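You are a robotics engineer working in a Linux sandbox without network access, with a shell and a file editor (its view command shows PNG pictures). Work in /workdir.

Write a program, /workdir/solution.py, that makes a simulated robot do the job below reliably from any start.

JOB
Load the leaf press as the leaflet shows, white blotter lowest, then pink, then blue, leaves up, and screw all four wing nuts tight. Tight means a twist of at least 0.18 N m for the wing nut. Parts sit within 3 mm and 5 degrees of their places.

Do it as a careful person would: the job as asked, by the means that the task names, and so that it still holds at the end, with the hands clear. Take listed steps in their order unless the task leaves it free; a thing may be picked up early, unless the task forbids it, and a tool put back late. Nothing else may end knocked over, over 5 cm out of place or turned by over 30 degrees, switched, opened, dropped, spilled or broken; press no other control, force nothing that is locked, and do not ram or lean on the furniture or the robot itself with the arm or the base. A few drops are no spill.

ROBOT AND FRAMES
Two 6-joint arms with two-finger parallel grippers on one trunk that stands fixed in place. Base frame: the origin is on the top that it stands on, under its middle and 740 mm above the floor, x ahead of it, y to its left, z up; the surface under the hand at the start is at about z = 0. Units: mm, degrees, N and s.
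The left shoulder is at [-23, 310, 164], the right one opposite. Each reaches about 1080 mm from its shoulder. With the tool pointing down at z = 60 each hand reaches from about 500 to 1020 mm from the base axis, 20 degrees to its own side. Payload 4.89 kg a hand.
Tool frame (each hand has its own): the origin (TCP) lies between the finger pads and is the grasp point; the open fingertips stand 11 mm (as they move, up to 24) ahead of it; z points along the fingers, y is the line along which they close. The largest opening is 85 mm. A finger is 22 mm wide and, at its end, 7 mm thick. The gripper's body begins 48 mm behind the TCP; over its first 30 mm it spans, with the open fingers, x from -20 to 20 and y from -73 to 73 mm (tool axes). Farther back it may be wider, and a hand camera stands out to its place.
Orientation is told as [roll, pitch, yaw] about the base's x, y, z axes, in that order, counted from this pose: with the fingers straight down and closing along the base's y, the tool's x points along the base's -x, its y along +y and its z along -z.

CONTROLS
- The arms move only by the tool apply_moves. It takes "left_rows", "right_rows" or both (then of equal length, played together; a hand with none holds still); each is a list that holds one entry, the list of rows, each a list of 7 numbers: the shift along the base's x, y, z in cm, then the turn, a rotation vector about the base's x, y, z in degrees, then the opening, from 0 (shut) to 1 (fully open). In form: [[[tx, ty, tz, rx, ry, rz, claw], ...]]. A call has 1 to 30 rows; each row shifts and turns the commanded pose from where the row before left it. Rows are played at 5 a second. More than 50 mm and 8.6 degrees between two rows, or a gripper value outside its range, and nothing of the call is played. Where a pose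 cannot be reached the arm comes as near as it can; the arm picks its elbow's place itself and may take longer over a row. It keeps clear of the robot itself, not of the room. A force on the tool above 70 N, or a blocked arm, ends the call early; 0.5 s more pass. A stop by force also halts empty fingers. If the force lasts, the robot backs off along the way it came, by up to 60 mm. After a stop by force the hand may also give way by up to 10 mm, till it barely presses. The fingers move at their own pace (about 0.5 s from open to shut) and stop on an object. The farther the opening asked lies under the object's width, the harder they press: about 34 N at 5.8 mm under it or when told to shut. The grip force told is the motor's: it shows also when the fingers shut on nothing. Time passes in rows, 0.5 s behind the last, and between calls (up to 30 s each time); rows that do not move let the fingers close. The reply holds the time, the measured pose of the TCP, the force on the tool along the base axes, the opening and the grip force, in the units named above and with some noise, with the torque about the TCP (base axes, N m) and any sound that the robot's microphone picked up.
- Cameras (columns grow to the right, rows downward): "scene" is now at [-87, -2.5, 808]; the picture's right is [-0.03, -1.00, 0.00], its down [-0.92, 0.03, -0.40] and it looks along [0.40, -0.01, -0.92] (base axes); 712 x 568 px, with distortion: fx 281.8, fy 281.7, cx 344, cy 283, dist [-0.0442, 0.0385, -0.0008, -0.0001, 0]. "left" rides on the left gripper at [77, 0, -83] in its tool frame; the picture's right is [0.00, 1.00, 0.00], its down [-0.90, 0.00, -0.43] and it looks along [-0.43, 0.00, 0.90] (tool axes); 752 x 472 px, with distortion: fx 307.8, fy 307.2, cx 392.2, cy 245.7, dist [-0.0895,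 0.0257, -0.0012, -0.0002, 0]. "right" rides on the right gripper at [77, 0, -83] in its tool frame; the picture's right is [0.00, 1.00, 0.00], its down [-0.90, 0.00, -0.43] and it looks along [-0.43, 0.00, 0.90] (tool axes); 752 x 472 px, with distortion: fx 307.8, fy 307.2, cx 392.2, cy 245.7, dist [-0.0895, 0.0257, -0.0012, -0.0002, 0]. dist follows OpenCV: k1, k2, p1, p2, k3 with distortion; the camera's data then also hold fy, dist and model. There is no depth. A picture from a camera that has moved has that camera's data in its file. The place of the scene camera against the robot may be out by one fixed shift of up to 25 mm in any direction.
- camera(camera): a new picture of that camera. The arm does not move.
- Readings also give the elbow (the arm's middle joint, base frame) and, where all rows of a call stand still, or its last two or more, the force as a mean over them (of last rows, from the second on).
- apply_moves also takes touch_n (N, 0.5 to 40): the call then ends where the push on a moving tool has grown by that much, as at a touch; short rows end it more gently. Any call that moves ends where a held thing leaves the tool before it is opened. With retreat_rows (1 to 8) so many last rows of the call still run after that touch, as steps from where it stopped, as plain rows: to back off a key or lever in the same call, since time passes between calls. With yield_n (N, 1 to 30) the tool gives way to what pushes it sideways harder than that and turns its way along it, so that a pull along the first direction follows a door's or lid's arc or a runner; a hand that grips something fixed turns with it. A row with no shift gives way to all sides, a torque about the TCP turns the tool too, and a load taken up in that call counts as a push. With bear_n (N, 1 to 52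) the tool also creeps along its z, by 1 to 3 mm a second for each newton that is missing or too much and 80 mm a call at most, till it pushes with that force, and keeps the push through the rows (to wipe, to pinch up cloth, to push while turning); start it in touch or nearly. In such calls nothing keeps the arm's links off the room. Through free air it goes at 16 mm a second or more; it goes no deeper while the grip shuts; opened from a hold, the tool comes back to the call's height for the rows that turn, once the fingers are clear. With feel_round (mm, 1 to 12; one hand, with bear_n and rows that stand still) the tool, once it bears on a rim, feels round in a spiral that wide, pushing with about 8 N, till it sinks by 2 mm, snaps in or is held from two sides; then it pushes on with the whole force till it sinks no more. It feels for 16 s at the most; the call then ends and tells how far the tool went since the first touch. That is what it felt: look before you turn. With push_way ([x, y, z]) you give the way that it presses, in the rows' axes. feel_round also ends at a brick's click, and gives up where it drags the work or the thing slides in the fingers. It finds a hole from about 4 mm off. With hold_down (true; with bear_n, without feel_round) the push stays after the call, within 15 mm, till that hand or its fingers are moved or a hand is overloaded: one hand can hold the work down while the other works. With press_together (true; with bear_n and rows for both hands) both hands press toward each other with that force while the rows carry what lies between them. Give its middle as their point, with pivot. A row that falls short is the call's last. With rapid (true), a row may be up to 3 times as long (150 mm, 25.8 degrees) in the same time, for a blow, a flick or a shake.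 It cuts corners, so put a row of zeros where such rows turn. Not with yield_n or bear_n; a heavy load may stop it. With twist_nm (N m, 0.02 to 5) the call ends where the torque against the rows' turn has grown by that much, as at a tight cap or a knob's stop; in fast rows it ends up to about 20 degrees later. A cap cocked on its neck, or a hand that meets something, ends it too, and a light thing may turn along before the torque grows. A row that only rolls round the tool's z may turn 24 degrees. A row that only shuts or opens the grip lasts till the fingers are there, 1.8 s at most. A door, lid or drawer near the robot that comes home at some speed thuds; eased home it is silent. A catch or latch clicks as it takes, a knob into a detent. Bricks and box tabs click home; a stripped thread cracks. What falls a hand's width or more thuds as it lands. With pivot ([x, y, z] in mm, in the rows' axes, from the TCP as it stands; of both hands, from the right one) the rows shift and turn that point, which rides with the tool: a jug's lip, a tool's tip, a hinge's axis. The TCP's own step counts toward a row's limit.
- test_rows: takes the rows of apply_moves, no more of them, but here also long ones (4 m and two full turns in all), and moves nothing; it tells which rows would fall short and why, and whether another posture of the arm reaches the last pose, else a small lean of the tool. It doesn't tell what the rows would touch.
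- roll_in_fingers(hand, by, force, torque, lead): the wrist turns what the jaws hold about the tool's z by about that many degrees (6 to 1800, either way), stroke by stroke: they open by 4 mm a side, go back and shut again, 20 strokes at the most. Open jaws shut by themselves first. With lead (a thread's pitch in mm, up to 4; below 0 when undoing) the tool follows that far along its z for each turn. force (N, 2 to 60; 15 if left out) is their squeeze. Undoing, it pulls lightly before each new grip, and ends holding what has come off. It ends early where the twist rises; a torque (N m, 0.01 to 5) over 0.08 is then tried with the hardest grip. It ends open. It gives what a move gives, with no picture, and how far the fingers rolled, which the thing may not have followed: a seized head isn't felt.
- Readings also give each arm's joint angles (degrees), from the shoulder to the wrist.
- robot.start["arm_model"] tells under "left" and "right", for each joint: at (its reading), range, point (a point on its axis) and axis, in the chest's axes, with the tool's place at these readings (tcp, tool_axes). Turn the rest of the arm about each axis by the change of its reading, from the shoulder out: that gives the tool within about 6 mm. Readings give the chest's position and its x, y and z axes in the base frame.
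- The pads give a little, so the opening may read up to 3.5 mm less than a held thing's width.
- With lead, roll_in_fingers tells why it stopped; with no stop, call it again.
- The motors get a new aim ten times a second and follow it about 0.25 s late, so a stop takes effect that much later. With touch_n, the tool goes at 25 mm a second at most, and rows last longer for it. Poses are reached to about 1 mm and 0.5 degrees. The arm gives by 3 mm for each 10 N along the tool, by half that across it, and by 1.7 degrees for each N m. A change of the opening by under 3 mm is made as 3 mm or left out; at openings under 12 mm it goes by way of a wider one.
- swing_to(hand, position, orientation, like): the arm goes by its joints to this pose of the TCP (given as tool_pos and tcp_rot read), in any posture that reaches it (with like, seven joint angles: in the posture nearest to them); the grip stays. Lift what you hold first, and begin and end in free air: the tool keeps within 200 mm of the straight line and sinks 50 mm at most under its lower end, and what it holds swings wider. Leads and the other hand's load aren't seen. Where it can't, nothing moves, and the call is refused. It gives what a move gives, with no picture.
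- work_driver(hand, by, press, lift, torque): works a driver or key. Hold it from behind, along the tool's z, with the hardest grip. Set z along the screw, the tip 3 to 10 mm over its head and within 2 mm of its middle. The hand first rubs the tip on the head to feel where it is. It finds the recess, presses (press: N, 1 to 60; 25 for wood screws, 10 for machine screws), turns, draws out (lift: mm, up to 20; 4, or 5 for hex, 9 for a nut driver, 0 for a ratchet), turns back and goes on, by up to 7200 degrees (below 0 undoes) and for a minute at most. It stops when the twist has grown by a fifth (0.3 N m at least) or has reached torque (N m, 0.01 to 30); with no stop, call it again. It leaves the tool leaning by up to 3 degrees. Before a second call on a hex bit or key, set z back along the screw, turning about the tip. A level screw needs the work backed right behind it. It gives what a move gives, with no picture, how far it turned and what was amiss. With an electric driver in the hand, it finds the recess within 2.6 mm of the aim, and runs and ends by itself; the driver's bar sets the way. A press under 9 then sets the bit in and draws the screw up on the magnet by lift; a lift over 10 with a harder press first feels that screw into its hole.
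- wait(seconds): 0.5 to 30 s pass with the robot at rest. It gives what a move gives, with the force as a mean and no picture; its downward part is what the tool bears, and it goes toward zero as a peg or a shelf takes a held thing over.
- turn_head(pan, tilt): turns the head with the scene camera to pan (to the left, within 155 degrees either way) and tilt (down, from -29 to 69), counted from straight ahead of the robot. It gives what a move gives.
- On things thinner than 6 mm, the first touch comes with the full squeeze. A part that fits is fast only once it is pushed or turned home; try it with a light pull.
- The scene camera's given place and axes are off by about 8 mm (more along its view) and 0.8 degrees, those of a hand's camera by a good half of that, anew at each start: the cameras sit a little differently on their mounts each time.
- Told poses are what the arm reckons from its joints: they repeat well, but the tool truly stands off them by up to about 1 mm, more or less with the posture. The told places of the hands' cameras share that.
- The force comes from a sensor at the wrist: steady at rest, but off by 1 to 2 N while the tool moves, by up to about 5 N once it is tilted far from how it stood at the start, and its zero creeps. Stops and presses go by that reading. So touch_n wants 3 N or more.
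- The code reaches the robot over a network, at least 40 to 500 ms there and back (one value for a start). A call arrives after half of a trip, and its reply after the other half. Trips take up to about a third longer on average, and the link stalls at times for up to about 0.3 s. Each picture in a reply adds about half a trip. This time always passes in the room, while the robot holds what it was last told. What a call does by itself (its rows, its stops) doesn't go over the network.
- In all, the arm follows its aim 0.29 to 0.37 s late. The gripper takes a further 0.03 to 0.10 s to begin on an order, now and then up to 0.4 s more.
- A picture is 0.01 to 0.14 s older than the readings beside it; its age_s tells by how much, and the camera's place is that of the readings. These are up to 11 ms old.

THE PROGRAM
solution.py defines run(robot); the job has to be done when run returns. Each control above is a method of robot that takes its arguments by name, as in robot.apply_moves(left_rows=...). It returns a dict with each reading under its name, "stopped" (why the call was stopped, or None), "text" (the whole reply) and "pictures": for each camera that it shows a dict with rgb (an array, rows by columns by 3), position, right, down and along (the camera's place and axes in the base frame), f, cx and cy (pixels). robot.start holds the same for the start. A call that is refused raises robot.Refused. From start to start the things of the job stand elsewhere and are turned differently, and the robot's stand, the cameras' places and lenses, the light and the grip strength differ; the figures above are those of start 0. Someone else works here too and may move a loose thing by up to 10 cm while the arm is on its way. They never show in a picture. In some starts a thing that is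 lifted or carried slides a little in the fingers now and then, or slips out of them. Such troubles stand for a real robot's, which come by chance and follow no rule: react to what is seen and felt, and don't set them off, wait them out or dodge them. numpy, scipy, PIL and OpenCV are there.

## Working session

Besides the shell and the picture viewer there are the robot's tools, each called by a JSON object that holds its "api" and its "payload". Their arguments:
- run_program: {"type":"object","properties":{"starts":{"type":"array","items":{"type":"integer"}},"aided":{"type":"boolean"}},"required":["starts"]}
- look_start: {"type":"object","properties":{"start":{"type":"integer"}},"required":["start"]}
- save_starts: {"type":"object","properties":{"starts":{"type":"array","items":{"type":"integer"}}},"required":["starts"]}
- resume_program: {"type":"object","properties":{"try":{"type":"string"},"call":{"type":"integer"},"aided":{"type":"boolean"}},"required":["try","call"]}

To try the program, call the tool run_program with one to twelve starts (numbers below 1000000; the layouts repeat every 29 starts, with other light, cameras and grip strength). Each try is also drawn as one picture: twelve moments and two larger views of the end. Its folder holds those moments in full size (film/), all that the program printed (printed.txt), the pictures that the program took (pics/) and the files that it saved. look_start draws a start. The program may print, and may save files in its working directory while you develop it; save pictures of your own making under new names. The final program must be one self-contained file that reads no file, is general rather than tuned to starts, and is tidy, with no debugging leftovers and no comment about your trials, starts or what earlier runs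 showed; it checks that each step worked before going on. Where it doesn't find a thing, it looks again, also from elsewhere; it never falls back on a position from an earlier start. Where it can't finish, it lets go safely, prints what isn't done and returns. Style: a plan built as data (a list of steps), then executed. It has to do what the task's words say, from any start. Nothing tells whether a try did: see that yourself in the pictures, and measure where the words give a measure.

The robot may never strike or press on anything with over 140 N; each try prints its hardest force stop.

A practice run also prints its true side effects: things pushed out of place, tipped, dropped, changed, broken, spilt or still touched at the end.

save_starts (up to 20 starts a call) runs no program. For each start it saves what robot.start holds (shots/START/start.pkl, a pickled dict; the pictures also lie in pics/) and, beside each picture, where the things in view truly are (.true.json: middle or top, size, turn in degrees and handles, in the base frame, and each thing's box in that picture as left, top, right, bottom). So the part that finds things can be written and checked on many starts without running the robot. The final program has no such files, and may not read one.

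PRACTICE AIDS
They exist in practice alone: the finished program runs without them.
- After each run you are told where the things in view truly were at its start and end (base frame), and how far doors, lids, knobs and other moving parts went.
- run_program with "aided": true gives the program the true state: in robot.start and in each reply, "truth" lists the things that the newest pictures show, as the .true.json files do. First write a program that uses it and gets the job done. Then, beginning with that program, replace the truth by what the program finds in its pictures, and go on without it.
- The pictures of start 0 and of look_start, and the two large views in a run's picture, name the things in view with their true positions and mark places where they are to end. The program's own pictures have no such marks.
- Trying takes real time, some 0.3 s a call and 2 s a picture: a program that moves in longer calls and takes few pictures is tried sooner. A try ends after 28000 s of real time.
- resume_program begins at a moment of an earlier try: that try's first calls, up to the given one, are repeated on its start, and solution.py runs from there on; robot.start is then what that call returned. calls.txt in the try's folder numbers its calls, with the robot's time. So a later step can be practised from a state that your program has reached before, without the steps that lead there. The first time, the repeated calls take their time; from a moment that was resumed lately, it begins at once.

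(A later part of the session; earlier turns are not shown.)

```bash
cd /workdir && cat src/00_head.py src/10_arm.py src/20_motion.py
```

```text
"""Load the leaf press as the leaflet shows and screw its four wing nuts tight.

The job is the list PLAN at the end of this file.  Above it stand, in this order: geometry, the
arms' kinematics and clearance, motion, vision, and the skills that the plan's steps use.
Lengths are in mm and angles in degrees; a pose is a 4 x 4 matrix in the robot's base frame.
"""
import copy
import itertools
from collections import Counter
from contextlib import contextmanager, suppress
from dataclasses import dataclass, field, replace

import cv2
import numpy as np
from scipy import ndimage
from scipy.optimize import least_squares
from scipy.spatial.transform import Rotation


class Trouble(Exception):
    """Something did not work; the step may be tried again."""


# ---------------------------------------------------------------------------------- geometry

X, Y, Z = np.eye(3)
FINGERS_DOWN = np.diag([-1.0, 1.0, -1.0, 1.0])


def shift(x=0.0, y=0.0, z=0.0):
    pose = np.eye(4)
    pose[:3, 3] = x, y, z
    return pose


def turn(vector):
    """The pose that turns by a rotation vector."""
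    pose = np.eye(4)
    pose[:3, :3] = Rotation.from_rotvec(vector, degrees=True).as_matrix()
    return pose


def nudge(step):
    """The pose of a shift (three numbers) and a rotation vector (three more)."""
    return shift(*step[:3]) @ turn(step[3:6])


def flat(x, y, z, yaw):
    return shift(x, y, z) @ turn(Z * yaw)


def pointing(yaw, lean=0.0):
    """Tool axes that lean about the closing line; a lean over 0 has the camera on the upper side."""
    return turn(Z * yaw) @ turn(Y * lean) @ FINGERS_DOWN


def inverse(pose):
    return np.linalg.inv(pose)


def apply(pose, points):
    return np.asarray(points, float) @ pose[:3, :3].T + pose[:3, 3]


def between(start, end):
    """The shift and the rotation vector, in base axes, that lead from one pose to another."""
    spin = Rotation.from_matrix(end[:3, :3] @ start[:3, :3].T).as_rotvec(degrees=True)
    return end[:3, 3] - start[:3, 3], spin


def gap(start, end):
    """Distance and angle between two poses."""
    return tuple(np.linalg.norm(part) for part in between(start, end))


def yaw_of(pose):
    return np.degrees(np.arctan2(pose[1, 0], pose[0, 0]))


def tilt_of(pose):
    return np.degrees(np.arccos(np.clip(pose[2, 2], -1, 1)))


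def wrap(angle, period=360.0):
    return (angle + period / 2) % period - period / 2


def nearest_half_turn(pose, like):
    return min((pose @ turn(Z * half) for half in (0, 180)), key=lambda turned: gap(turned, like)[1])


def unit(vectors):
    return vectors / np.maximum(np.linalg.norm(vectors, axis=-1, keepdims=True), 1e-9)


def segment_distance(points, starts, ends):
    """Distances from points (..., n, 3) to segments (..., m, 3), as (..., n, m)."""
    along = (ends - starts)[..., None, :, :]
    offset = points[..., :, None, :] - starts[..., None, :, :]
    share = (offset * along).sum(-1) / np.maximum((along * along).sum(-1), 1e-9)
    return np.linalg.norm(offset - np.clip(share, 0, 1)[..., None] * along, axis=-1)


def box_distance(points, boxes):
    """Signed distance from points (..., 3) to the nearest of the boxes (middle pose, size)."""
    nearest = np.full(points.shape[:-1], 1e3)
    for middle, size in boxes:
        out = np.abs((points - middle[:3, 3]) @ middle[:3, :3]) - np.asarray(size) / 2
        nearest = np.minimum(nearest, np.linalg.norm(np.maximum(out, 0), axis=-1) + np.minimum(out.max(-1), 0))
    return nearest


# ------------------------------------------------------------------- kinematics and clearance

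FULL_OPENING = 85.0
FINGER_WIDTH, FINGER_THICKNESS = 22.0, 7.5
CAMERA_BODY = (83.0, 0.0, -98.0)
GUARD, SAFE_GUARD = 10.0, 42.0      # the robot keeps a gap between its own links that lies between these
TRAVEL_FLOOR = 78.0     # nothing on the table stands this high
MAST = [((0, 0, 0), (0, 0, 25), 45 + 12), ((60, 8, 94), (-70, 8, 94), 16), ((60, -8, 94), (-70, -8, 94), 16),
        ((0, 0, 30), (0, 0, 90), 32), ((0, 0, 100), (-100, 0, 810), 18)]
LEAFLET_FOOT, LEAFLET_SLOPE, LEAFLET_TOP, BACK_WALL = 535.0, 0.45, 280.0, 715.0


def tip_reach(opening):
    """How far the fingertips stand ahead of the TCP; they swing on links of 57.5 mm."""
    return np.sqrt(57.5 ** 2 - (opening / 2 - 5.5) ** 2) - 33.0


def fingertips(opening):
    """Tool-frame points on the ends of the fingers."""
    return np.array([(x, sign * (opening / 2 + y), tip_reach(opening)) for sign in (-1, 1)
                     for x in np.linspace(-0.5, 0.5, 4) * FINGER_WIDTH for y in (0, FINGER_THICKNESS)])


def hand_balls(opening):
    """Balls (tool-frame middle, radius) that cover the gripper and its camera."""
    tip, side = tip_reach(opening), opening / 2
    balls = [((0, 0, z), 39) for z in (-200, -170, -140, -112)]
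    balls += [((0, y, -68), 21) for y in (-52, -26, 0, 26, 52)]
    balls += [(CAMERA_BODY, 21), ((55, 0, -108), 12), ((-44, 0, -96), 19), ((-44, 0, -116), 19)]
    for sign, x in itertools.product((-1, 1), (-1, 1)):
        balls += [((7.2 * x, sign * (side + 3.8), tip - back), 3.8) for back in (3.8, 10, 17)]
        balls += [((4 * x, sign * (side + 7), tip - 9), 3.8)]
        balls += [((5 * x, sign * (side + 7), tip - back), 7) for back in (19, 30, 41)]
        balls += [((7 * x, sign * (side + 18), tip - 54), 13)]
    return np.array([middle for middle, _ in balls], float), np.array([radius for _, radius in balls], float)


class Arm:
    """One arm: its latest readings, its kinematics and the shape of its links.

    Joint vectors hold the six joints that move: pan, shoulder, elbow and three at the wrist.
    """
    MOVING = [0, 1, 3, 4, 5, 6]

    def __init__(self, name, start):
        model = start["arm_model"][name]
        point, axis = np.array(model["point"], float), np.array(model["axis"], float)
        self.name = name
        self.side = np.sign(axis[0, 2])
        self.root = point[0] + start["chest position"]
        self.limits = np.array(model["range"], float)[self.MOVING]
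        across = self.side * axis[1]
        self.shoulder_out = (point[1] - point[0]) @ across
        self.wrist_out = (point[5] - point[0]) @ across
        self.upper, self.fore = (np.linalg.norm(np.cross(point[j] - point[i], across)) for i, j in ((1, 3), (3, 4)))
        self.knuckle = abs((point[6] - point[5]) @ axis[5])
        self.hand = abs((model["tcp"] - point[5]) @ axis[6])
        self.eye = np.eye(4)        # the camera's true pose in its told one
        self.grey = None            # the table's tint in this camera
        self.calibrated = False
        self.read(start)
        self.asked = self.opening
        self.held = None
        self.parking = None

    def read(self, reply):
        def told(key):
            return np.array(reply[f"{self.name}_{key}"], float)
        self.pose = shift(*told("tool_pos")) @ FINGERS_DOWN
        self.pose[:3, :3] = Rotation.from_euler("xyz", told("tcp_rot"), degrees=True).as_matrix() @ self.pose[:3, :3]
        self.joints = told("joint angles")[self.MOVING]
        self.force, self.torque = told("wrist_force"), told("wrist_torque")
        self.opening, self.squeeze = float(told("grip_width")), float(told("grip_force"))

    def load(self):
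        """Tool-frame points of what the hand holds."""
        return None if self.held is None else self.held.outline()

    def has_lost(self):
        """Whether the fingers no longer press, or have closed farther than what they held would let them."""
        return self.held is not None and (self.squeeze < 1.5 or self.opening < self.held.width - 2.5)

    def chain(self, joints):
        """Tool poses and link capsules (start, end, radius) for joint vectors (n, 6)."""
        pan, lift, elbow, pitch, swing, roll = np.radians(np.atleast_2d(joints)).T[..., None]
        ahead = np.cos(self.side * pan) * X + np.sin(self.side * pan) * Y
        out = self.side * np.cross(Z, ahead)

        def ray(angle):
            return np.sin(angle) * ahead + np.cos(angle) * Z
        root = self.root + 0 * ahead
        bend = root + self.upper * ray(lift)
        wrist = bend + self.fore * ray(lift + elbow)
        knuckle = ray(lift + elbow - pitch + np.pi / 2)
        neck = wrist + self.wrist_out * out + self.knuckle * knuckle
        z = np.cos(swing) * out + np.sin(swing) * ray(lift + elbow - pitch + np.pi)
        x = -np.cos(roll) * knuckle - np.sin(self.side * roll) * np.cross(z, knuckle)
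        poses = np.tile(np.eye(4), (len(z), 1, 1))
        poses[:, :3] = np.stack([x, np.cross(z, x), z, neck + self.hand * z], -1)
        shoulder = root + self.shoulder_out * out
        links = [(root * (1, 1, 0), root * (1, 1, 0) + 30 * Z, 75), (root - 100 * Z, root + 20 * Z, 60),
                 (root + 38 * out, root + 158 * out, 60), (shoulder, shoulder + 400 * ray(lift), 50),
                 (bend + 27 * out, bend + 147 * out, 55), (bend + 7 * out, wrist + 7 * out, 38),
                 (wrist - 13 * out, wrist + 127 * out, 48), (neck - 110 * knuckle, neck + 10 * knuckle, 46),
                 (neck - 20 * z, neck + 130 * z, 40)]
        return poses, links

    def solve(self, pose):
        """The joints that give a tool pose, in the elbow-up posture, or None."""
        x, z = pose[:3, 0], pose[:3, 2]
        neck = pose[:3, 3] - self.hand * z - self.root
        radius = np.hypot(neck[0], neck[1])
        if radius < self.wrist_out + 10:
            return None
        bearing = np.arctan2(neck[1], neck[0]) - self.side * np.arcsin(self.wrist_out / radius)
        ahead = np.array([np.cos(bearing), np.sin(bearing), 0])
        swing = np.arccos(np.clip(self.side * (z[1] * ahead[0] - z[0] * ahead[1]), -1, 1))
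        slope = np.arctan2(-z[2], z @ ahead)
        knuckle = np.sin(slope) * ahead + np.cos(slope) * Z
        wrist = neck - self.knuckle * knuckle
        joints = self.fold(self.side * bearing, wrist @ ahead, wrist[2], slope, swing,
                           self.side * np.arctan2(np.cross(x, knuckle) @ z, -x @ knuckle))
        joints[0] = wrap(joints[0])
        inside = np.all((joints > self.limits[:, 0] + 2) & (joints < self.limits[:, 1] - 2))
        return joints if inside and joints[2] > 10 and 12 < joints[4] < 168 else None

    def fold(self, pan, reach, height, slope, swing, roll):
        """Joints from the wrist's place in the arm's plane and the hand's angles (in radians)."""
        cosine = np.clip((reach ** 2 + height ** 2 - self.upper ** 2 - self.fore ** 2)
                         / (2 * self.upper * self.fore), -1, 1)
        elbow = np.arccos(cosine)
        lift = np.arctan2(reach, height) - np.arctan2(self.fore * np.sin(elbow), self.upper + self.fore * cosine)
        return np.degrees(np.stack([pan, lift, elbow, lift + elbow + np.pi / 2 - slope, swing, roll], -1))

    def to_course(self, joints):
        """Coordinates in which a straight line is a level arc round the arm's foot."""
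        pan, lift, elbow, pitch, swing, roll = np.radians(joints)
        slope = lift + elbow - pitch + np.pi / 2
        reach = self.upper * np.sin(lift) + self.fore * np.sin(lift + elbow)
        return np.array([pan, reach, self.chain(joints)[0][0, 2, 3], slope, swing, roll])

    def from_course(self, course):
        pan, reach, height, slope, swing, roll = np.transpose(course)
        height = height - self.root[2] + self.hand * np.sin(swing) * np.sin(slope) - self.knuckle * np.cos(slope)
        return self.fold(pan, reach, height, slope, swing, roll)

    def balls(self, joints, opening):
        """Balls that cover all that moves: middles (n, m, 3), radii, and the link of each."""
        poses, links = self.chain(joints)
        middles, radii, owners = [], [], []
        for index, count in ((2, 3), (3, 8), (4, 3), (5, 9), (6, 4), (7, 4), (8, 2)):
            start, end, radius = links[index]
            for share in np.linspace(0, 1 if index < 8 else 0.3, count):
                middles.append(start + share * (end - start))
                radii.append(radius)
                owners.append(index)
        points, sizes = hand_balls(opening)
        hand = np.einsum("nij,mj->nmi", poses[:, :3, :3], points) + poses[:, None, :3, 3]
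        return (np.concatenate([np.stack(middles, 1), hand], 1), np.concatenate([radii, sizes]),
                np.array(owners + [9] * len(sizes)), poses, links)

    def capsules(self, joints):
        """The whole arm at one joint vector as an obstacle: starts, ends, radii."""
        poses, links = self.chain(joints)
        parts = [(start[0], end[0], radius) for start, end, radius in links]
        parts += [(*apply(poses[0], ends), radius) for ends, radius in (
            ([(0, -55, -68), (0, 55, -68)], 22), ([(0, -50, -60), (0, -47, 5)], 14),
            ([(0, 50, -60), (0, 47, 5)], 14), ([(-45, 0, -105), CAMERA_BODY], 21))]
        return [np.array(column, float) for column in zip(*parts)]

    def clearance(self, joints, opening, other, boxes=(), load=None, guard=GUARD):
        """Free room, at each joint vector, towards the robot itself and towards the room.

        other: the other arm's capsules, if it counts.  load: tool-frame points of what the hand holds.
        """
        middles, radii, owners, poses, links = self.balls(joints, opening)
        if load is not None:
            carried = np.einsum("nij,mj->nmi", poses[:, :3, :3], load) + poses[:, None, :3, 3]
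            middles = np.concatenate([middles, carried], 1)
            radii = np.concatenate([radii, np.zeros(len(load))])
            owners = np.concatenate([owners, np.full(len(load), 9)])
        coarse = (radii > 3.9) | (radii == 0)
        outer = coarse & (owners >= 6)

        def room_to(chosen, starts, ends, sizes):
            return (segment_distance(middles[:, chosen], starts, ends) - sizes - radii[chosen, None]).min((1, 2))
        starts, ends = (np.stack([link[i] for link in links[:4]], 1) for i in (0, 1))
        own = np.minimum.reduce([
            room_to(outer, starts, ends, np.array([link[2] for link in links[:4]])) - guard,
            room_to(coarse, *other) - guard if other else np.full(len(poses), 1e3),
            room_to(coarse, *(np.array(column, float) for column in zip(*MAST))) - max(5, guard - 20)])
        behind = (LEAFLET_FOOT + LEAFLET_SLOPE * middles[..., 2] - middles[..., 0]) / np.hypot(1, LEAFLET_SLOPE)
        before = np.minimum(np.maximum(behind, middles[..., 2] - LEAFLET_TOP), BACK_WALL - middles[..., 0])
        own = np.minimum(own, (before - radii).min(1))
        low = owners >= 5
        free = np.minimum(middles[:, low, 2], box_distance(middles[:, low], boxes)) - radii[low]
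        return own, free, radii[low]


# ------------------------------------------------------------------------------------ motion

ROW_SHIFT, ROW_TURN, ROW_ROLL, CALL_ROWS = 42.0, 8.0, 22.0, 30
PARK_PANS = (100, 135, 165, 70)


class OutOfReach(Trouble):
    """The arm cannot get to a pose."""


def straight(start, end, step=ROW_SHIFT, angle=ROW_TURN):
    """Poses from one pose (left out) to another."""
    move, spin = between(start, end)
    count = int(max(1, np.ceil(np.linalg.norm(move) / step), np.ceil(np.linalg.norm(spin) / angle)))
    poses = []
    for share in np.arange(1, count + 1) / count:
        pose = turn(spin * share) @ start
        pose[:3, 3] = start[:3, 3] + move * share
        poses.append(pose)
    return poses


def thinned(start, poses, step=ROW_SHIFT, angle=ROW_TURN):
    """The fewest of these closely spaced poses that keep each row within its limits."""
    kept = [start]
    for pose, following in zip(poses, poses[1:]):
        distance, degrees = gap(kept[-1], following)
        if distance > step or degrees > angle:
            kept.append(pose)
    return kept[1:] + list(poses[-1:])


def rolled(start, angle, step=ROW_ROLL):
    """Poses that roll the tool about its own axis; with the fingers down, an angle over 0 is clockwise."""
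    return [start @ turn(Z * part) for part in np.linspace(0, angle, int(np.ceil(abs(angle) / step)) + 1)[1:]]


def rows_of(start, poses, opening):
    claw = float(np.clip(opening / FULL_OPENING, 0, 1))
    steps = [between(a, b) for a, b in zip([start] + poses, poses)]
    return [[*map(float, move / 10), *map(float, spin), claw] for move, spin in steps]


class Rig:
    """The robot: moves its arms along clear ways and takes its pictures."""

    def __init__(self, robot):
        self.robot = robot
        self.arms = [Arm(name, robot.start) for name in ("left", "right")]
        self.reply = robot.start

    def other(self, arm):
        return self.arms[arm is self.arms[0]]

    def note(self, reply):
        self.reply = reply
        for arm in self.arms:
            arm.read(reply)
        return reply["stopped"]

    def play(self, arm, poses, opening=None, rest=0, **options):
        """Play poses as rows, then rest for some; tells why the robot stopped early, or None."""
        arm.asked = arm.asked if opening is None else opening
        poses = list(poses) or [arm.pose]
        rows = rows_of(arm.pose, poses + poses[-1:] * rest, arm.asked)
        for first in range(0, len(rows), CALL_ROWS):
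            stopped = self.note(self.robot.apply_moves(
                **{arm.name + "_rows": [rows[first:first + CALL_ROWS]]}, **options))
            if stopped and 'as was asked' not in stopped: log('stopped:', stopped[:120], arm.opening, arm.squeeze)
            if arm.has_lost():
                raise Trouble(f"the {arm.held.kind.name} slipped out of the {arm.name} hand")
            if stopped:
                return stopped
        return None

    def follow(self, arm, poses, opening=None, rest=1, **options):
        """Play poses that should meet nothing."""
        stopped = self.play(arm, poses, opening, rest, **options)
        if not stopped and poses and 3 < gap(arm.pose, poses[-1])[0] < 12:    # it was still pressing at first
            stopped = self.play(arm, straight(arm.pose, poses[-1]), rest=1)
        if stopped:
            raise Trouble(f"the {arm.name} hand was {stopped}")
        distance, degrees = gap(arm.pose, poses[-1]) if poses else (0, 0)
        if distance > 3 or degrees > 2:
            why_short(self, arm, poses[-1])
            raise OutOfReach(f"the {arm.name} hand fell short")

    # -- finding ways

    def lifted(self, arm, pose, opening, load=None):
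        """The pose above from which the hand can travel over everything on the table.

        It lies straight above; but a hand that points at the foot of an arm or of the mast backs away as it rises.
        """
        points, radii = hand_balls(opening)
        lowest = (apply(pose, points)[:, 2] - radii).min()
        if load is not None:
            lowest = min(lowest, apply(pose, load)[:, 2].min())
        feet = np.array([(0, 0), *(each.root[:2] for each in self.arms)]) - pose[:2, 3]
        cramped = np.any((np.linalg.norm(feet, axis=1) < 190) & (feet @ pose[:2, 2] > 0))
        back = pose[:2, 2] / min(pose[2, 2], -0.6) * cramped
        return shift(*np.append(back, 1) * max(0.0, TRAVEL_FLOOR + 4 - lowest)) @ pose

    def routes(self, arm, start, end, opening):
        """Lists of closely spaced poses from one joint vector to another, clear of robot and room."""
        other, load = self.other(arm).capsules(self.other(arm).joints), arm.load()

        def room(joints):
            own, free, _ = arm.clearance(joints, opening, other, load=load)
            return own, free.min(1) - TRAVEL_FLOOR
        own, free = room(np.array([start, end]))
        needed = np.minimum(own - 1, 27), np.minimum(free - 1, 0)
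        first, last = arm.to_course(start), arm.to_course(end)
        scale = np.array([700, 1, 1, 320, 320, 300])

        def attempt(corners):
            line = np.concatenate([np.linspace(a, b, int(np.linalg.norm((b - a) * scale) / 8) + 2)[1:]
                                   for a, b in zip(corners, corners[1:])])
            joints = arm.from_course(line)
            if np.any(joints < arm.limits[:, 0] + 1) or np.any(joints > arm.limits[:, 1] - 1) or joints[:, 2].min() < 8:
                return None
            spaced = np.arange(0, len(joints), 2)
            for have, (at_start, at_end) in zip(room(joints[spaced]), needed):
                if np.any(have < min(at_start, at_end)):
                    return None
            return list(arm.chain(joints)[0])

        def detours():
            yield []
            for more, rise in sorted(itertools.product((0, 60, -60, 130, -130, 220), (0, 60, 140, 260)),
                                     key=lambda pair: abs(pair[0]) + pair[1]):
                reach = min(first[1], last[1]) + more
                yield [np.array([c[0], reach, c[2] + rise, *c[3:]]) for c in (first, last)]
            chance = np.random.default_rng(0)
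            for attempt_number in range(150):
                shares = np.sort(chance.uniform(0, 1, 1 + attempt_number % 2))
                yield [first + share * (last - first) + chance.normal(0, 1, 6) * (0.25, 110, 0, 0.3, 0.3, 0.6)
                       + (0, 30, chance.uniform(0, 280), 0, 0, 0) for share in shares]
        return filter(None, (attempt([first, *vias, last]) for vias in detours()))

    def agrees(self, arm, poses):
        """Ask the robot whether it can take a hand through these poses."""
        rows = rows_of(arm.pose, poses[::-len(poses) // CALL_ROWS][::-1], arm.asked)
        return "fall short" not in self.robot.test_rows(**{arm.name + "_rows": [rows]})["text"]

    def way(self, arm, pose, opening):
        """Poses that take a hand up, over and down again to a pose."""
        opening = max(opening, arm.opening)
        above = [self.lifted(arm, place, opening, arm.load()) for place in (arm.pose, pose)]
        start, end = map(arm.solve, above)
        goal = arm.solve(pose)
        if goal is None or arm.clearance(goal, opening, None)[1].min() < 0:
            end = None
        if start is None or gap(arm.pose, above[0])[0] < 1:
            start, above[0] = arm.joints, arm.pose
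        for over in itertools.islice([] if end is None else self.routes(arm, start, end, opening), 4):
            poses = [arm.pose]
            for leg in (straight(arm.pose, above[0], 10), over, straight(above[1], pose, 10)):
                if any(gap(poses[-1], step)[0] > 0.5 or gap(poses[-1], step)[1] > 0.3 for step in leg):
                    poses += thinned(poses[-1], leg) + leg[-1:]
            if self.agrees(arm, poses):
                return poses[1:-1]
        raise OutOfReach(f"there is no clear way for the {arm.name} hand")

    def travel(self, arm, pose, opening=None, rest=2):
        """Take the hand to a pose by way of the travelling height, with the other arm out of the way."""
        opening = arm.asked if opening is None else opening
        self.make_room(arm, [pose], opening)
        self.cross(arm, pose, opening, rest)

    def lift(self, arm):
        """Raise the hand to the travelling height."""
        above = self.lifted(arm, arm.pose, arm.opening, arm.load())
        if gap(arm.pose, above)[0] > 8:
            self.follow(arm, straight(arm.pose, above, 25), rest=0)

    def disengage(self, arm):
        """Raise the hand, and where the robot itself leaves it little room there, move it to where there is more."""
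        with suppress(OutOfReach):
            self.lift(arm)
        other, above = self.other(arm), self.lifted(arm, arm.pose, arm.opening, arm.load())
        ranked = []
        for aside in [np.zeros(3), *circle(20, 0, 8), *circle(50, 0, 8), *circle(90, 20, 8)]:
            if (joints := arm.solve(shift(*aside) @ above)) is not None:
                room = arm.clearance(joints, arm.opening, other.capsules(other.joints), load=arm.load())[0][0]
                ranked.append((np.linalg.norm(aside) / 5 - min(room, 15), shift(*aside) @ above))
        for _, pose in sorted(ranked, key=lambda entry: entry[0]):
            if gap(arm.pose, pose)[0] < 9:
                return
            if self.agrees(arm, straight(arm.pose, pose, 10)):
                arm.parking = None
                return self.follow(arm, straight(arm.pose, pose, 10), touch_n=8)

    def cross(self, arm, pose, opening, rest):
        if abs(opening - arm.asked) > 2:
            self.lift(arm)
        self.follow(arm, self.way(arm, pose, opening), opening, rest)

    def settle(self, arm, pose):
        """Mend what is left of a move.  The arm goes in steps of 1 mm and half a degree, so by whole steps."""
        for _ in range(3):
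            move, spin = (size * np.rint(left / size) * (np.abs(left) > 0.62 * size)
                          for left, size in zip(between(arm.pose, pose), (1.0, 0.5)))
            if not move.any() and not spin.any():
                break
            goal = turn(spin) @ arm.pose
            goal[:3, 3] = arm.pose[:3, 3] + move
            self.follow(arm, straight(arm.pose, goal, 10, 4))

    def trim(self, arm, pose, point):
        """Lean the hand a little, so that a point of the tool's frame lies right over its place in that pose."""
        now = apply(arm.pose, point)
        lever, miss = now - arm.pose[:3, 3], (apply(pose, point) - now) * (1, 1, 0)
        spin = np.clip(np.rint(2 * np.degrees(np.cross(lever, miss)) / (lever @ lever)) / 2, -1, 1) * (1, 1, 0)
        if spin.any():
            goal = turn(spin) @ arm.pose
            goal[:3, 3] = arm.pose[:3, 3]
            self.follow(arm, [goal])

    # -- keeping the idle arm out of the way

    @staticmethod
    def parked(arm, pan):
        return arm.from_course([np.radians(-pan), 300.0, 300.0, np.pi / 2, np.pi / 2, 0.0])

    def best_parking(self, arm, joints, opening, guard=GUARD):
        """The other arm's parking angle that leaves room for these joints, and that room."""
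        other = self.other(arm)
        pans = sorted(PARK_PANS, key=lambda pan: pan != other.parking)
        if np.linalg.norm(arm.chain(joints)[0][:, :2, 3] - other.root[:2], axis=1).min() > 520:
            pans = pans[:1]
        rooms = [arm.clearance(joints, opening, other.capsules(self.parked(other, pan)), guard=guard)[0].min()
                 for pan in pans]
        return next((pan, room) for pan, room in zip(pans, rooms) if room >= min(max(rooms), 50 - guard) - 3)

    def make_room(self, arm, poses, opening):
        """Park the other arm so that a hand can be lowered to each of these poses."""
        joints = [arm.solve(place) for pose in poses for place in (pose, self.lifted(arm, pose, opening))]
        if any(q is None for q in joints):
            raise OutOfReach(f"out of the {arm.name} hand's reach")
        self.park(self.other(arm), self.best_parking(arm, np.array(joints), opening)[0])
        arm.parking = None

    def park(self, arm, pan=PARK_PANS[0]):
        if arm.parking != pan:
            joints = self.parked(arm, pan)
            joints[5] = np.clip(arm.joints[5], -60, 60)
            self.cross(arm, arm.chain(joints)[0][0], arm.asked, 0)
            arm.parking = pan
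```

```bash
cd /workdir && cat src/30_parts.py src/50_bench.py
```

```text
# --------------------------------------------------------------------------------- the parts
# A part's frame lies in the middle of its underside, z up; it is gripped along its y.

BASE_TOP, STOP_TOP, STUD_TOP = 14.0, 47.0, 68.0
STUDS = [(50.0, 33.0), (-50.0, -33.0), (50.0, -33.0), (-50.0, 33.0)]
STOP_HOLES = [(86.0, 0.0), (-86.0, 0.0)]
BOARD_TOP, RISER_TOP, HOLDER_TOP = 6.0, 14.0, 20.0
BOSS_TOP, WING_THICKNESS, PITCH = 9.4, 2.7, 1.0     # of a wing nut


@dataclass(frozen=True)
class Colour:
    """A stretch of hues (log red/green, log blue/green) and of log brightness, against the table's."""
    first: tuple
    last: tuple
    spread: float
    light: tuple
    shaded: "Colour" = None

    def likeness(self, tint):
        first, along = np.array(self.first), np.subtract(self.last, self.first)
        offset = tint[..., :2] - first
        offset -= np.clip(offset @ along / (along @ along), 0, 1)[..., None] * along
        offset[..., 1] /= np.hypot(1, 0.03 * np.exp(-tint[..., 1] - tint[..., 2]) / self.spread)   # dim blue is unsure
        off_light = tint[..., 2] - np.clip(tint[..., 2], *self.light)
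        likeness = 1 / (1 + ((offset ** 2).sum(-1) / self.spread ** 2 + (off_light / 0.2) ** 2) ** 2)
        return likeness if self.shaded is None else np.maximum(likeness, self.shaded.likeness(tint))


PINE = Colour((0.12, -0.14), (0.21, -0.33), 0.055, (-0.45, 1.2))
KRAFT = Colour((0.24, -0.26), (0.30, -0.38), 0.06, (-0.6, 0.7))
WALNUT = Colour((0.17, -0.05), (0.42, -0.36), 0.075, (-2.0, -0.2), Colour((0.25, -0.3), (0.35, -0.45), 0.08, (-2.0, -1.0)))
BRASS = Colour((0.15, -0.52), (0.32, -1.5), 0.2, (-1.8, 1.2))
WHITE = Colour((0.0, 0.0), (0.05, -0.03), 0.07, (0.1, 1.3))
PINK = Colour((0.24, 0.08), (0.36, 0.02), 0.09, (-0.4, 1.0))
BLUE = Colour((-0.18, 0.16), (-0.26, 0.24), 0.08, (0.0, 1.0))
GREEN = Colour((-0.28, -0.22), (-0.48, -0.38), 0.10, (-1.2, 0.4))
STEEL = Colour((-0.04, -0.02), (0.10, 0.10), 0.10, (-0.5, 1.3), Colour((-0.05, -0.15), (0.10, 0.10), 0.10, (-1.6, -0.5)))
FELT = Colour((-0.14, 0.13), (-0.20, 0.26), 0.08, (-1.5, -0.1))
TABLE = Colour((-0.04, -0.04), (0.02, 0.03), 0.07, (-0.8, 0.3))


def circle(radius, z, count=24, middle=(0, 0)):
    angles = np.arange(count) * 2 * np.pi / count
    return np.stack([middle[0] + radius * np.cos(angles), middle[1] + radius * np.sin(angles),
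                     np.full(count, float(z))], 1)


def corners(size):
    return np.array(list(itertools.product((-0.5, 0.5), (-0.5, 0.5), (0, 1)))) * size


def rim(length, width, z, spacing):
    """Edge samples (point, outward direction, whether the part's colour lies inside) of a rectangle."""
    samples = []
    for out, side, across, along in ((X, Y, length, width), (Y, X, width, length)):
        count = int(np.clip(along / spacing, 10, 36))
        for sign, place in itertools.product((-1, 1), np.linspace(2 - along / 2, along / 2 - 2, count)):
            samples.append([*(sign * across / 2 * out + place * side + z * Z), *(sign * out), 1])
    return samples


def ring(radius, z, middle=(0, 0), hole=False, count=14, coloured=1):
    """Edge samples of a disc or of a hole."""
    return [[*point, *((-1 if hole else 1) * out), coloured]
            for point, out in zip(circle(radius, z, count, middle), circle(1, 0, count))]


@dataclass(frozen=True)
class Grip:
    """A way to pinch a part: at a point of it, along one of its axes."""
    point: tuple
    width: float
    dip: float              # how far under the point the fingertips should reach
    least: float            # and how far they must
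    axis: tuple = (0, 1, 0)
    cost: float = 0.0
    level: bool = False     # the fingers close on a level line, however the part is turned
    slants: tuple = (0, 0.4)    # between which the sine of the axis's slope must lie
    spare: float = 11.0     # how much wider the fingers are as they come
    corners: bool = False   # down on the floor, only the corners of leaning pads get a hold
    rough: bool = False     # it only serves to bring a stray part to a clear spot


@dataclass(eq=False)
class Kind:
    """A sort of part: its size, its looks, the ways in which it can lie and be gripped."""
    name: str
    size: tuple
    colour: Colour
    grips: list = field(default_factory=list)
    edges: list = field(default_factory=list)       # samples on its top; without them its outline is used
    marks: list = field(default_factory=list)       # samples on its top that add to its outline
    pieces: list = None                             # convex pieces, as corner points
    rests: list = None                              # attitude on a level support, and period of its yaw
    support: float = RISER_TOP                      # the height on which it is laid out
    wobble: float = 1.0                             # how far off its attitude it tends to lie
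    drop: float = 3.0                               # how far over its seat it may be let go
    pinch: float = 5.0                              # how far under its width the fingers are told to go
    rims: tuple = (STUD_TOP,)                       # the heights on which it may catch on its way to its seat
    slack: float = 3.0                              # how far over its seat it may seem to be when it is there
    rocks: float = 0.0                              # the tilt from which it rocks upright by itself
    open_below: bool = False                        # its outline has no lower end
    sunk: float = 0.0                               # how much of it may be hidden while it stands
    wall: float = 0.0                               # how deep a wall under its top's edges looks like the top
    snug: bool = False                              # it fits its seat so closely that it may need a nudge
    play: tuple = (0.4, 1.5, 1.0)                   # by how much it tends to turn as the fingers close
    least_fit: float = 0.45                         # how well it must fit a picture in the hand for that to count

    def __post_init__(self):
        self.edges, self.marks = (np.array(samples, float).reshape(-1, 7) for samples in (self.edges, self.marks))
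        self.pieces = self.pieces or [corners(self.size)]
        self.rests = self.rests or [(np.eye(4), 180)]
        self.middle = shift(z=self.size[2] / 2)
        self.round = self.rests[0][1] == 0
        self.large = self.size[0] > 50

    def points(self):
        return np.concatenate(self.pieces)

    def bearings(self):
        """Closely spaced points on which it may rest."""
        if not self.large:
            return self.points()
        x, y = (np.linspace(-side / 2, side / 2, int(side / 5) + 2) for side in self.size[:2])
        return np.array(list(itertools.product(x, y, [0])))

    def lodgings(self, levels):
        """How it may be found (rest, height): as it is laid out, or in any rest on one of the levels."""
        rests = range(len(self.rests))
        laid_out = {(rest, self.support) for rest in rests[:1 if self.sunk else None]}
        return sorted(laid_out | set(itertools.product(rests, levels)))

    def stagings(self, pose):
        """The attitudes in which it can be set down, from this pose.  Let go half raised, it rocks into its rest."""
        attitudes = [attitude for attitude, _ in self.rests[1 if self.sunk else 0:2]]
        if self.large:
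            roll = np.degrees(np.arctan2(pose[2, 1], pose[2, 2]))
            spin = X * (roll if abs(roll) < 36 else 52 * np.sign(roll))
        else:
            spin = -Y * np.sign(pose[2, 0]) * np.clip(tilt_of(pose) - 76, 0, self.rocks)
        edge = np.sign(np.cross(spin, Z)) * self.size / 2
        return [attitudes[0] @ shift(*edge) @ turn(spin) @ shift(*-edge), *attitudes[1:]]

    def settled(self, pose):
        """How it comes to lie when it is let go in this pose."""
        if tilt_of(pose) > 60:
            return pose
        lowest = min(self.points(), key=lambda point: apply(pose, point)[2])
        return flat(*apply(pose, lowest), yaw_of(pose)) @ shift(*-lowest[:2])

    def variants(self, pose):
        """Poses that are easily taken for this one: a nut on its side may have rolled on one wing or tipped on both."""
        if not self.rocks or tilt_of(pose) < 45:
            return [pose]
        heading = flat(*(pose @ self.middle)[:3, 3], np.degrees(np.arctan2(pose[1, 2], pose[0, 2])))
        return [pose] + [heading @ turn(Y * tip) @ turn(Z * roll) @ inverse(self.middle)
                         for tip, roll in ((90, 0), (90, 18), (90, -18), (119, 0))]

    def look(self, pose):
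        """The kind as it shows in this pose, unless it is held."""
        if self.large and tilt_of(pose) > 10:
            return replace(self, edges=[])
        if not self.sunk or tilt_of(pose) > 45:
            return self
        return replace(self, pieces=[np.maximum(piece, (-99, -99, self.sunk)) for piece in self.pieces], open_below=True)


def face_grips(places, edge, thickness, dip):
    """Grips on the faces of a flat part that stands on one of its long sides."""
    return [Grip((x, y, thickness / 2), thickness, dip, 1.0, (0, 0, 1), 60 + abs(x), True, (0, 0.84), 24.0, rough=True)
            for x in places for y in (edge, -edge)]


def sheet(name, thickness, colour):
    dip, places = max(thickness / 2 + 1.5, 8 - thickness / 2), (0, 28, -28, 58, -58)
    grips = [Grip((x, 0, thickness / 2), 58.0, dip, 0.3, cost=2 * abs(x)) for x in places]
    grips += [replace(grip, cost=grip.cost / 2, level=True, slants=(0.04, 0.62), rough=True) for grip in grips]
    return Kind(name, (161.0, 58.0, thickness), colour, grips + face_grips(places, 22, thickness, 6),
                rim(161.0, 58.0, thickness, 4), pinch=3.0, drop=8.0, rims=(STUD_TOP, STOP_TOP))


def on_side(angle, middle, height):
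    """The attitude of a part that has fallen over towards x, with its middle at a height."""
    return shift(z=height) @ turn(angle * Y) @ shift(z=-middle)


def drum(*rings):
    return np.concatenate([circle(radius, z) for radius, z in rings])


def wing(sign):
    outline = [(5.0, 2.3), (11.1, 4.1), (16.0, 10.2), (16.0, 16.2), (12.9, 18.3), (8.6, 16.4), (5.0, 9.7)]
    return np.array([(x, sign * y, z) for y, z in outline for x in (-WING_THICKNESS / 2, WING_THICKNESS / 2)])


BASE = Kind("press base", (204.0, 104.0, BASE_TOP), PINE, support=0.0, wobble=0.3, edges=(
    rim(204.0, 103.4, BASE_TOP, 5)
    + [s for hole in STOP_HOLES for s in ring(4.47, BASE_TOP, hole, hole=True)]
    + [s for stud in STUDS for s in ring(1.95, STUD_TOP + 0.3, stud, count=10, coloured=0)]))
WHITE_BLOTTER = sheet("white blotter", 3.0, WHITE)
PINK_BLOTTER = sheet("pink blotter", 3.0, PINK)
BLUE_BLOTTER = sheet("blue blotter", 3.0, BLUE)
CARD = sheet("drying card", 4.0, KRAFT)
PLATE = sheet("pressing plate", 9.0, GREEN)
BATTEN = Kind("clamp batten", (92.0, 22.0, 12.0), WALNUT,
              [Grip((x, 0, 6.0), 22.0, 4.5, -1.5, cost=2 * abs(x)) for x in (0, 26, -26)]
              + face_grips((0, 26, -26), 6, 12.0, 4),
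              rim(91.6, 21.6, 12.0, 3) + [s for x in (-33, 33) for s in ring(3.9, 12.0, (x, 0), hole=True)],
              support=BOARD_TOP / 2, wobble=6.0)
WASHER = Kind("washer", (18.0, 18.0, 2.0), STEEL, [Grip((0, 0, 1.0), 18.0, 5.0, -1.0, level=True, corners=True)],
              ring(9.05, 2.0, count=40) + ring(3.25, 2.0, hole=True, count=18),
              pieces=[drum((9, 0), (9, 2))], rests=[(np.eye(4), 0)], drop=6.0, snug=True, play=(5.0, 0.2, 1.0))
STOP = Kind("end stop", (8.0, 8.0, 44.0), WALNUT,
            [Grip((0, 0, z), 8.0, 8.0, 1.5, cost=35 - z, level=True, rough=z < 35) for z in (35, 22, 9)],
            support=7.0, wobble=2.0, drop=0.0, sunk=14.0, rims=(BASE_TOP,), slack=5.0, snug=True, least_fit=0.88,
            pieces=[drum((3, 0), (4, 1), (4, 43), (3, 44))], rests=[(np.eye(4), 0), (on_side(90, 22, 4), 180)])
NUT = Kind("wing nut", (13.0, 32.0, 18.2), BRASS,
           [Grip((0, 0, 13.2), 32.0, 6.0, 0.0, level=True),
            Grip((0, 0, 8.7), 17.4, 5.0, -0.2, axis=(0, 0, 1), cost=25)],
           support=BOARD_TOP / 2, wobble=8.0, slack=2.5, rocks=28.0, play=(0.4, 1.5, 6.0),
           marks=ring(2.9, BOSS_TOP, hole=True, count=24),
           pieces=[drum((6.7, 0), (5.35, BOSS_TOP)), wing(1), wing(-1)],
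           rests=[(np.eye(4), 180), (on_side(90, 9.1, 6.5), 360), (on_side(119, 9.1, 5.9), 360)])

# ---------------------------------------------------------------- what is known of the table

@dataclass(eq=False)
class Part:
    kind: Kind
    pose: np.ndarray        # in the base frame; in the tool's while a hand holds it
    width: float = 0.0      # between the fingers that hold it
    origin: object = None   # the tool's pose when it took the part
    strayed: bool = False   # it no longer lies as it was laid out
    sighted: bool = False   # its pose in the hand rests on a clear view of it

    def outline(self):
        return apply(self.pose, np.concatenate([corners(np.multiply(self.kind.size, (share, 1, 1)))
                                                for share in (1, 0.5, 0)]))

    def moved(self, frame):
        return Part(self.kind, frame @ self.pose)

    def middle(self):
        return (self.pose @ self.kind.middle)[:3, 3]

    def box(self, margin=0.0):
        return self.pose @ self.kind.middle, np.add(self.kind.size, 2 * margin)

    def stands(self):
        """Boxes round the ribs, pin or holder on which the part is laid out."""
        x, y, z = self.pose[:3, 3]
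        if self.kind is STOP:
            return [(shift(x, y, HOLDER_TOP / 2), (50, 50, HOLDER_TOP))]
        places = [] if self.kind.support != RISER_TOP else (-48, 48) if self.kind.large else (0,)
        size = (11, 41, RISER_TOP) if self.kind.large else (9, 9, RISER_TOP)
        return [(flat(x, y, RISER_TOP / 2 - 1, yaw_of(self.pose)) @ shift(x=place), size) for place in places]


class Bench:
    """The parts that were found, those that are built in, and a map of the table under them."""
    CELL = 3.0

    def __init__(self):
        self.press = None
        self.loose = []
        self.built = []         # their poses are in the press's frame
        self.stands = []
        self.limits = (-60, -900), (LEAFLET_FOOT, 900)      # between which a part can have strayed
        self.missed = {}        # where a part of a kind was last seen before it went missing
        self.cells = plane_grid((250, 0), (330, 870), self.CELL, BOARD_TOP / 2)
        self.sums = np.full((3, *self.cells.shape[:2]), 1e-6)      # felt, bare table, weight
        self.boards = np.zeros(self.cells.shape[:2])

    def stack(self, without=None):
        return [part.moved(self.press.pose) for part in self.built if part is not without]

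    def built_at(self, kind, place):
        return next((part for part in self.built
                     if part.kind is kind and np.linalg.norm(part.pose[:2, 3] - place) < 5), None)

    def of_kind(self, kind):
        return [part for part in self.loose if part.kind is kind]

    def at_hand(self, kind):
        """The loose parts of a kind: first the strays, then the nearest to the press."""
        return sorted(self.of_kind(kind), key=lambda part: (not part.strayed, gap(part.pose, self.press.pose)[0]))

    def count(self, kind):
        return sum(part.kind is kind for part in self.loose + self.built)

    def lose(self, part):
        """Strike off a part that is not where it was."""
        self.loose = [other for other in self.loose if other is not part]
        self.missed[part.kind] = part.middle() * (1, 1, 0) + (0, 0, 10)

    def boxes(self, without=None):
        """Everything that a hand has to keep clear of."""
        return ([part.box(1.0) for part in self.loose if part is not without] + self.stands
                + [part.box() for part in [self.press, *self.stack(without)]]
                + [(self.press.pose @ shift(x, y, STUD_TOP / 2), (6, 6, STUD_TOP)) for x, y in STUDS])

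    def levels(self, place, reach):
        """The heights on which something dropped near a place may have come to lie."""
        levels = [BOARD_TOP / 2]
        for middle, size in self.boxes():
            top = middle[2, 3] + size[2] / 2
            if min(size[:2]) > 20 and box_distance(place, [(middle, size)]) < reach and top > min(levels) + 6:
                levels += [top] if all(abs(top - level) > 6 for level in levels) else []
        return levels

    def admits(self, part):
        """Whether a part that seems to be seen can be there; only one that has strayed may lie on others."""
        solid = [self.press, *self.stack()]
        for other in self.loose + solid:
            if overlap(part.kind, part.pose, other.kind, other.pose):
                distance, degrees = gap(part.pose, nearest_half_turn(other.pose, part.pose))
                distinct = other.kind.large and (distance > 12 or degrees > 10)
                if not part.strayed or other.kind is part.kind and not distinct:
                    return False
        core = apply(part.pose @ part.kind.middle, corners(np.maximum(np.subtract(part.kind.size, 8), 0) * (1, 1, 0)))
        covers = [(middle, size - (6, 6, 0)) for middle, size in (other.box() for other in solid if other.kind.large)]
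        buried = (self.floor(core, covers) - core[:, 2]).max() > 6
        within = np.all((self.limits[0] < part.middle()[:2]) & (part.middle()[:2] < self.limits[1]))
        return not part.strayed or within and abs(self.hover(part)) < 11 and not buried

    def hover(self, part):
        """How far a part seems to be over the floor or the stand that it is most likely to rest on."""
        points, support = apply(part.pose, part.kind.bearings()), part.kind.support
        lowest = points[:, 2].min()
        below = [box for box in self.boxes() if box[0][2, 3] < lowest]
        return min([(points[:, 2] - self.floor(points, below)).min()] + [lowest - support] * (support > BOARD_TOP), key=abs)

    def chart(self, picture):
        """Add what a picture shows of the felt boards and of the bare table; near views count most."""
        weight = picture.shows(self.cells) * (300 / np.linalg.norm(self.cells - picture.pose[:3, 3], axis=-1)) ** 6
        tints = picture.tint(picture.colours(picture.project(self.cells)))
        self.sums += weight * np.stack([FELT.likeness(tints), TABLE.likeness(tints), np.ones_like(weight)])
        felt = ndimage.binary_opening(self.sums[0] > np.maximum(self.sums[1], 0.25 * self.sums[2]), np.ones((2, 2)))
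        felt &= np.linalg.norm(self.cells, axis=-1) > 75
        patches, count = ndimage.label(ndimage.binary_dilation(felt, iterations=3))
        boards = np.zeros(felt.shape, np.uint8)
        for patch in range(1, count + 1):
            cells = np.argwhere(felt & (patches == patch))[:, ::-1]
            if len(cells) > 400:
                cv2.fillConvexPoly(boards, cv2.convexHull(np.int32(cells)), 1)
        self.boards = BOARD_TOP * boards

    def cell(self, points):
        """The row and the column of the map at each point."""
        cell = np.rint((points[..., 1::-1] - self.cells[0, 0, 1::-1]) / self.CELL).astype(int)
        return tuple(np.moveaxis(np.clip(cell, 0, np.array(self.boards.shape) - 1), -1, 0))

    def floor(self, points, boxes):
        """The height of whatever lies under each point."""
        heights = self.boards[self.cell(points)]
        for middle, size in boxes:
            if np.abs(middle[:2, 3] - points[0, :2]).max() < max(size) + 100:
                level = np.column_stack([points[:, :2], np.full(len(points), middle[2, 3])])
                under = np.all(np.abs((level - middle[:3, 3]) @ middle[:3, :3]) < np.add(size, 1.0) / 2, axis=1)
                heights[under] = np.maximum(heights[under], middle[2, 3] + np.abs(middle[2, :3]) @ size / 2)
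        return heights

    def clear_spots(self, kind, near, without=None):
        """For some spots of the bare table, the nearest to a point first, the level poses that leave room for a part."""
        boxes = self.boxes(without)
        sideways = [middle[1, 3] for middle, _ in boxes]
        x, y = self.cells[..., 0], self.cells[..., 1]
        bare = ndimage.median_filter(self.sums[1] / self.sums[2], 3) > 0.35
        bare &= (x > 60) & (x < LEAFLET_FOOT - 30) & (y > min(sideways) - 40) & (y < max(sideways) + 40)
        bare &= box_distance(self.cells, [(shift(z=BOARD_TOP / 2 - m[2, 3]) @ m, size) for m, size in boxes]) > 5
        radius = (kind.size[1] if kind.large else max(kind.size)) / 2 + 22
        room = ndimage.distance_transform_edt(bare & (self.boards == 0)) * self.CELL - radius
        places, yaws = self.cells[room > 0][::3] * (1, 1, 0), np.arange(0, 360, 30)
        ends = circle((kind.size[0] - kind.size[1]) / 2 * kind.large, 0, len(yaws))
        rooms = np.minimum(*(room[self.cell(places[:, None] + sign * ends)] for sign in (1, -1)))
        spots = []
        for index in np.argsort(np.linalg.norm(places - near, axis=1) - 4 * np.clip(rooms, 0, 20).mean(1)):
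            if rooms[index].max() > 0 and all(np.linalg.norm(places[index] - other[0][:3, 3]) > 70 for other in spots):
                spots.append([flat(*places[index], yaw) for yaw in yaws[rooms[index] > 0]])
        return spots[:6]
```

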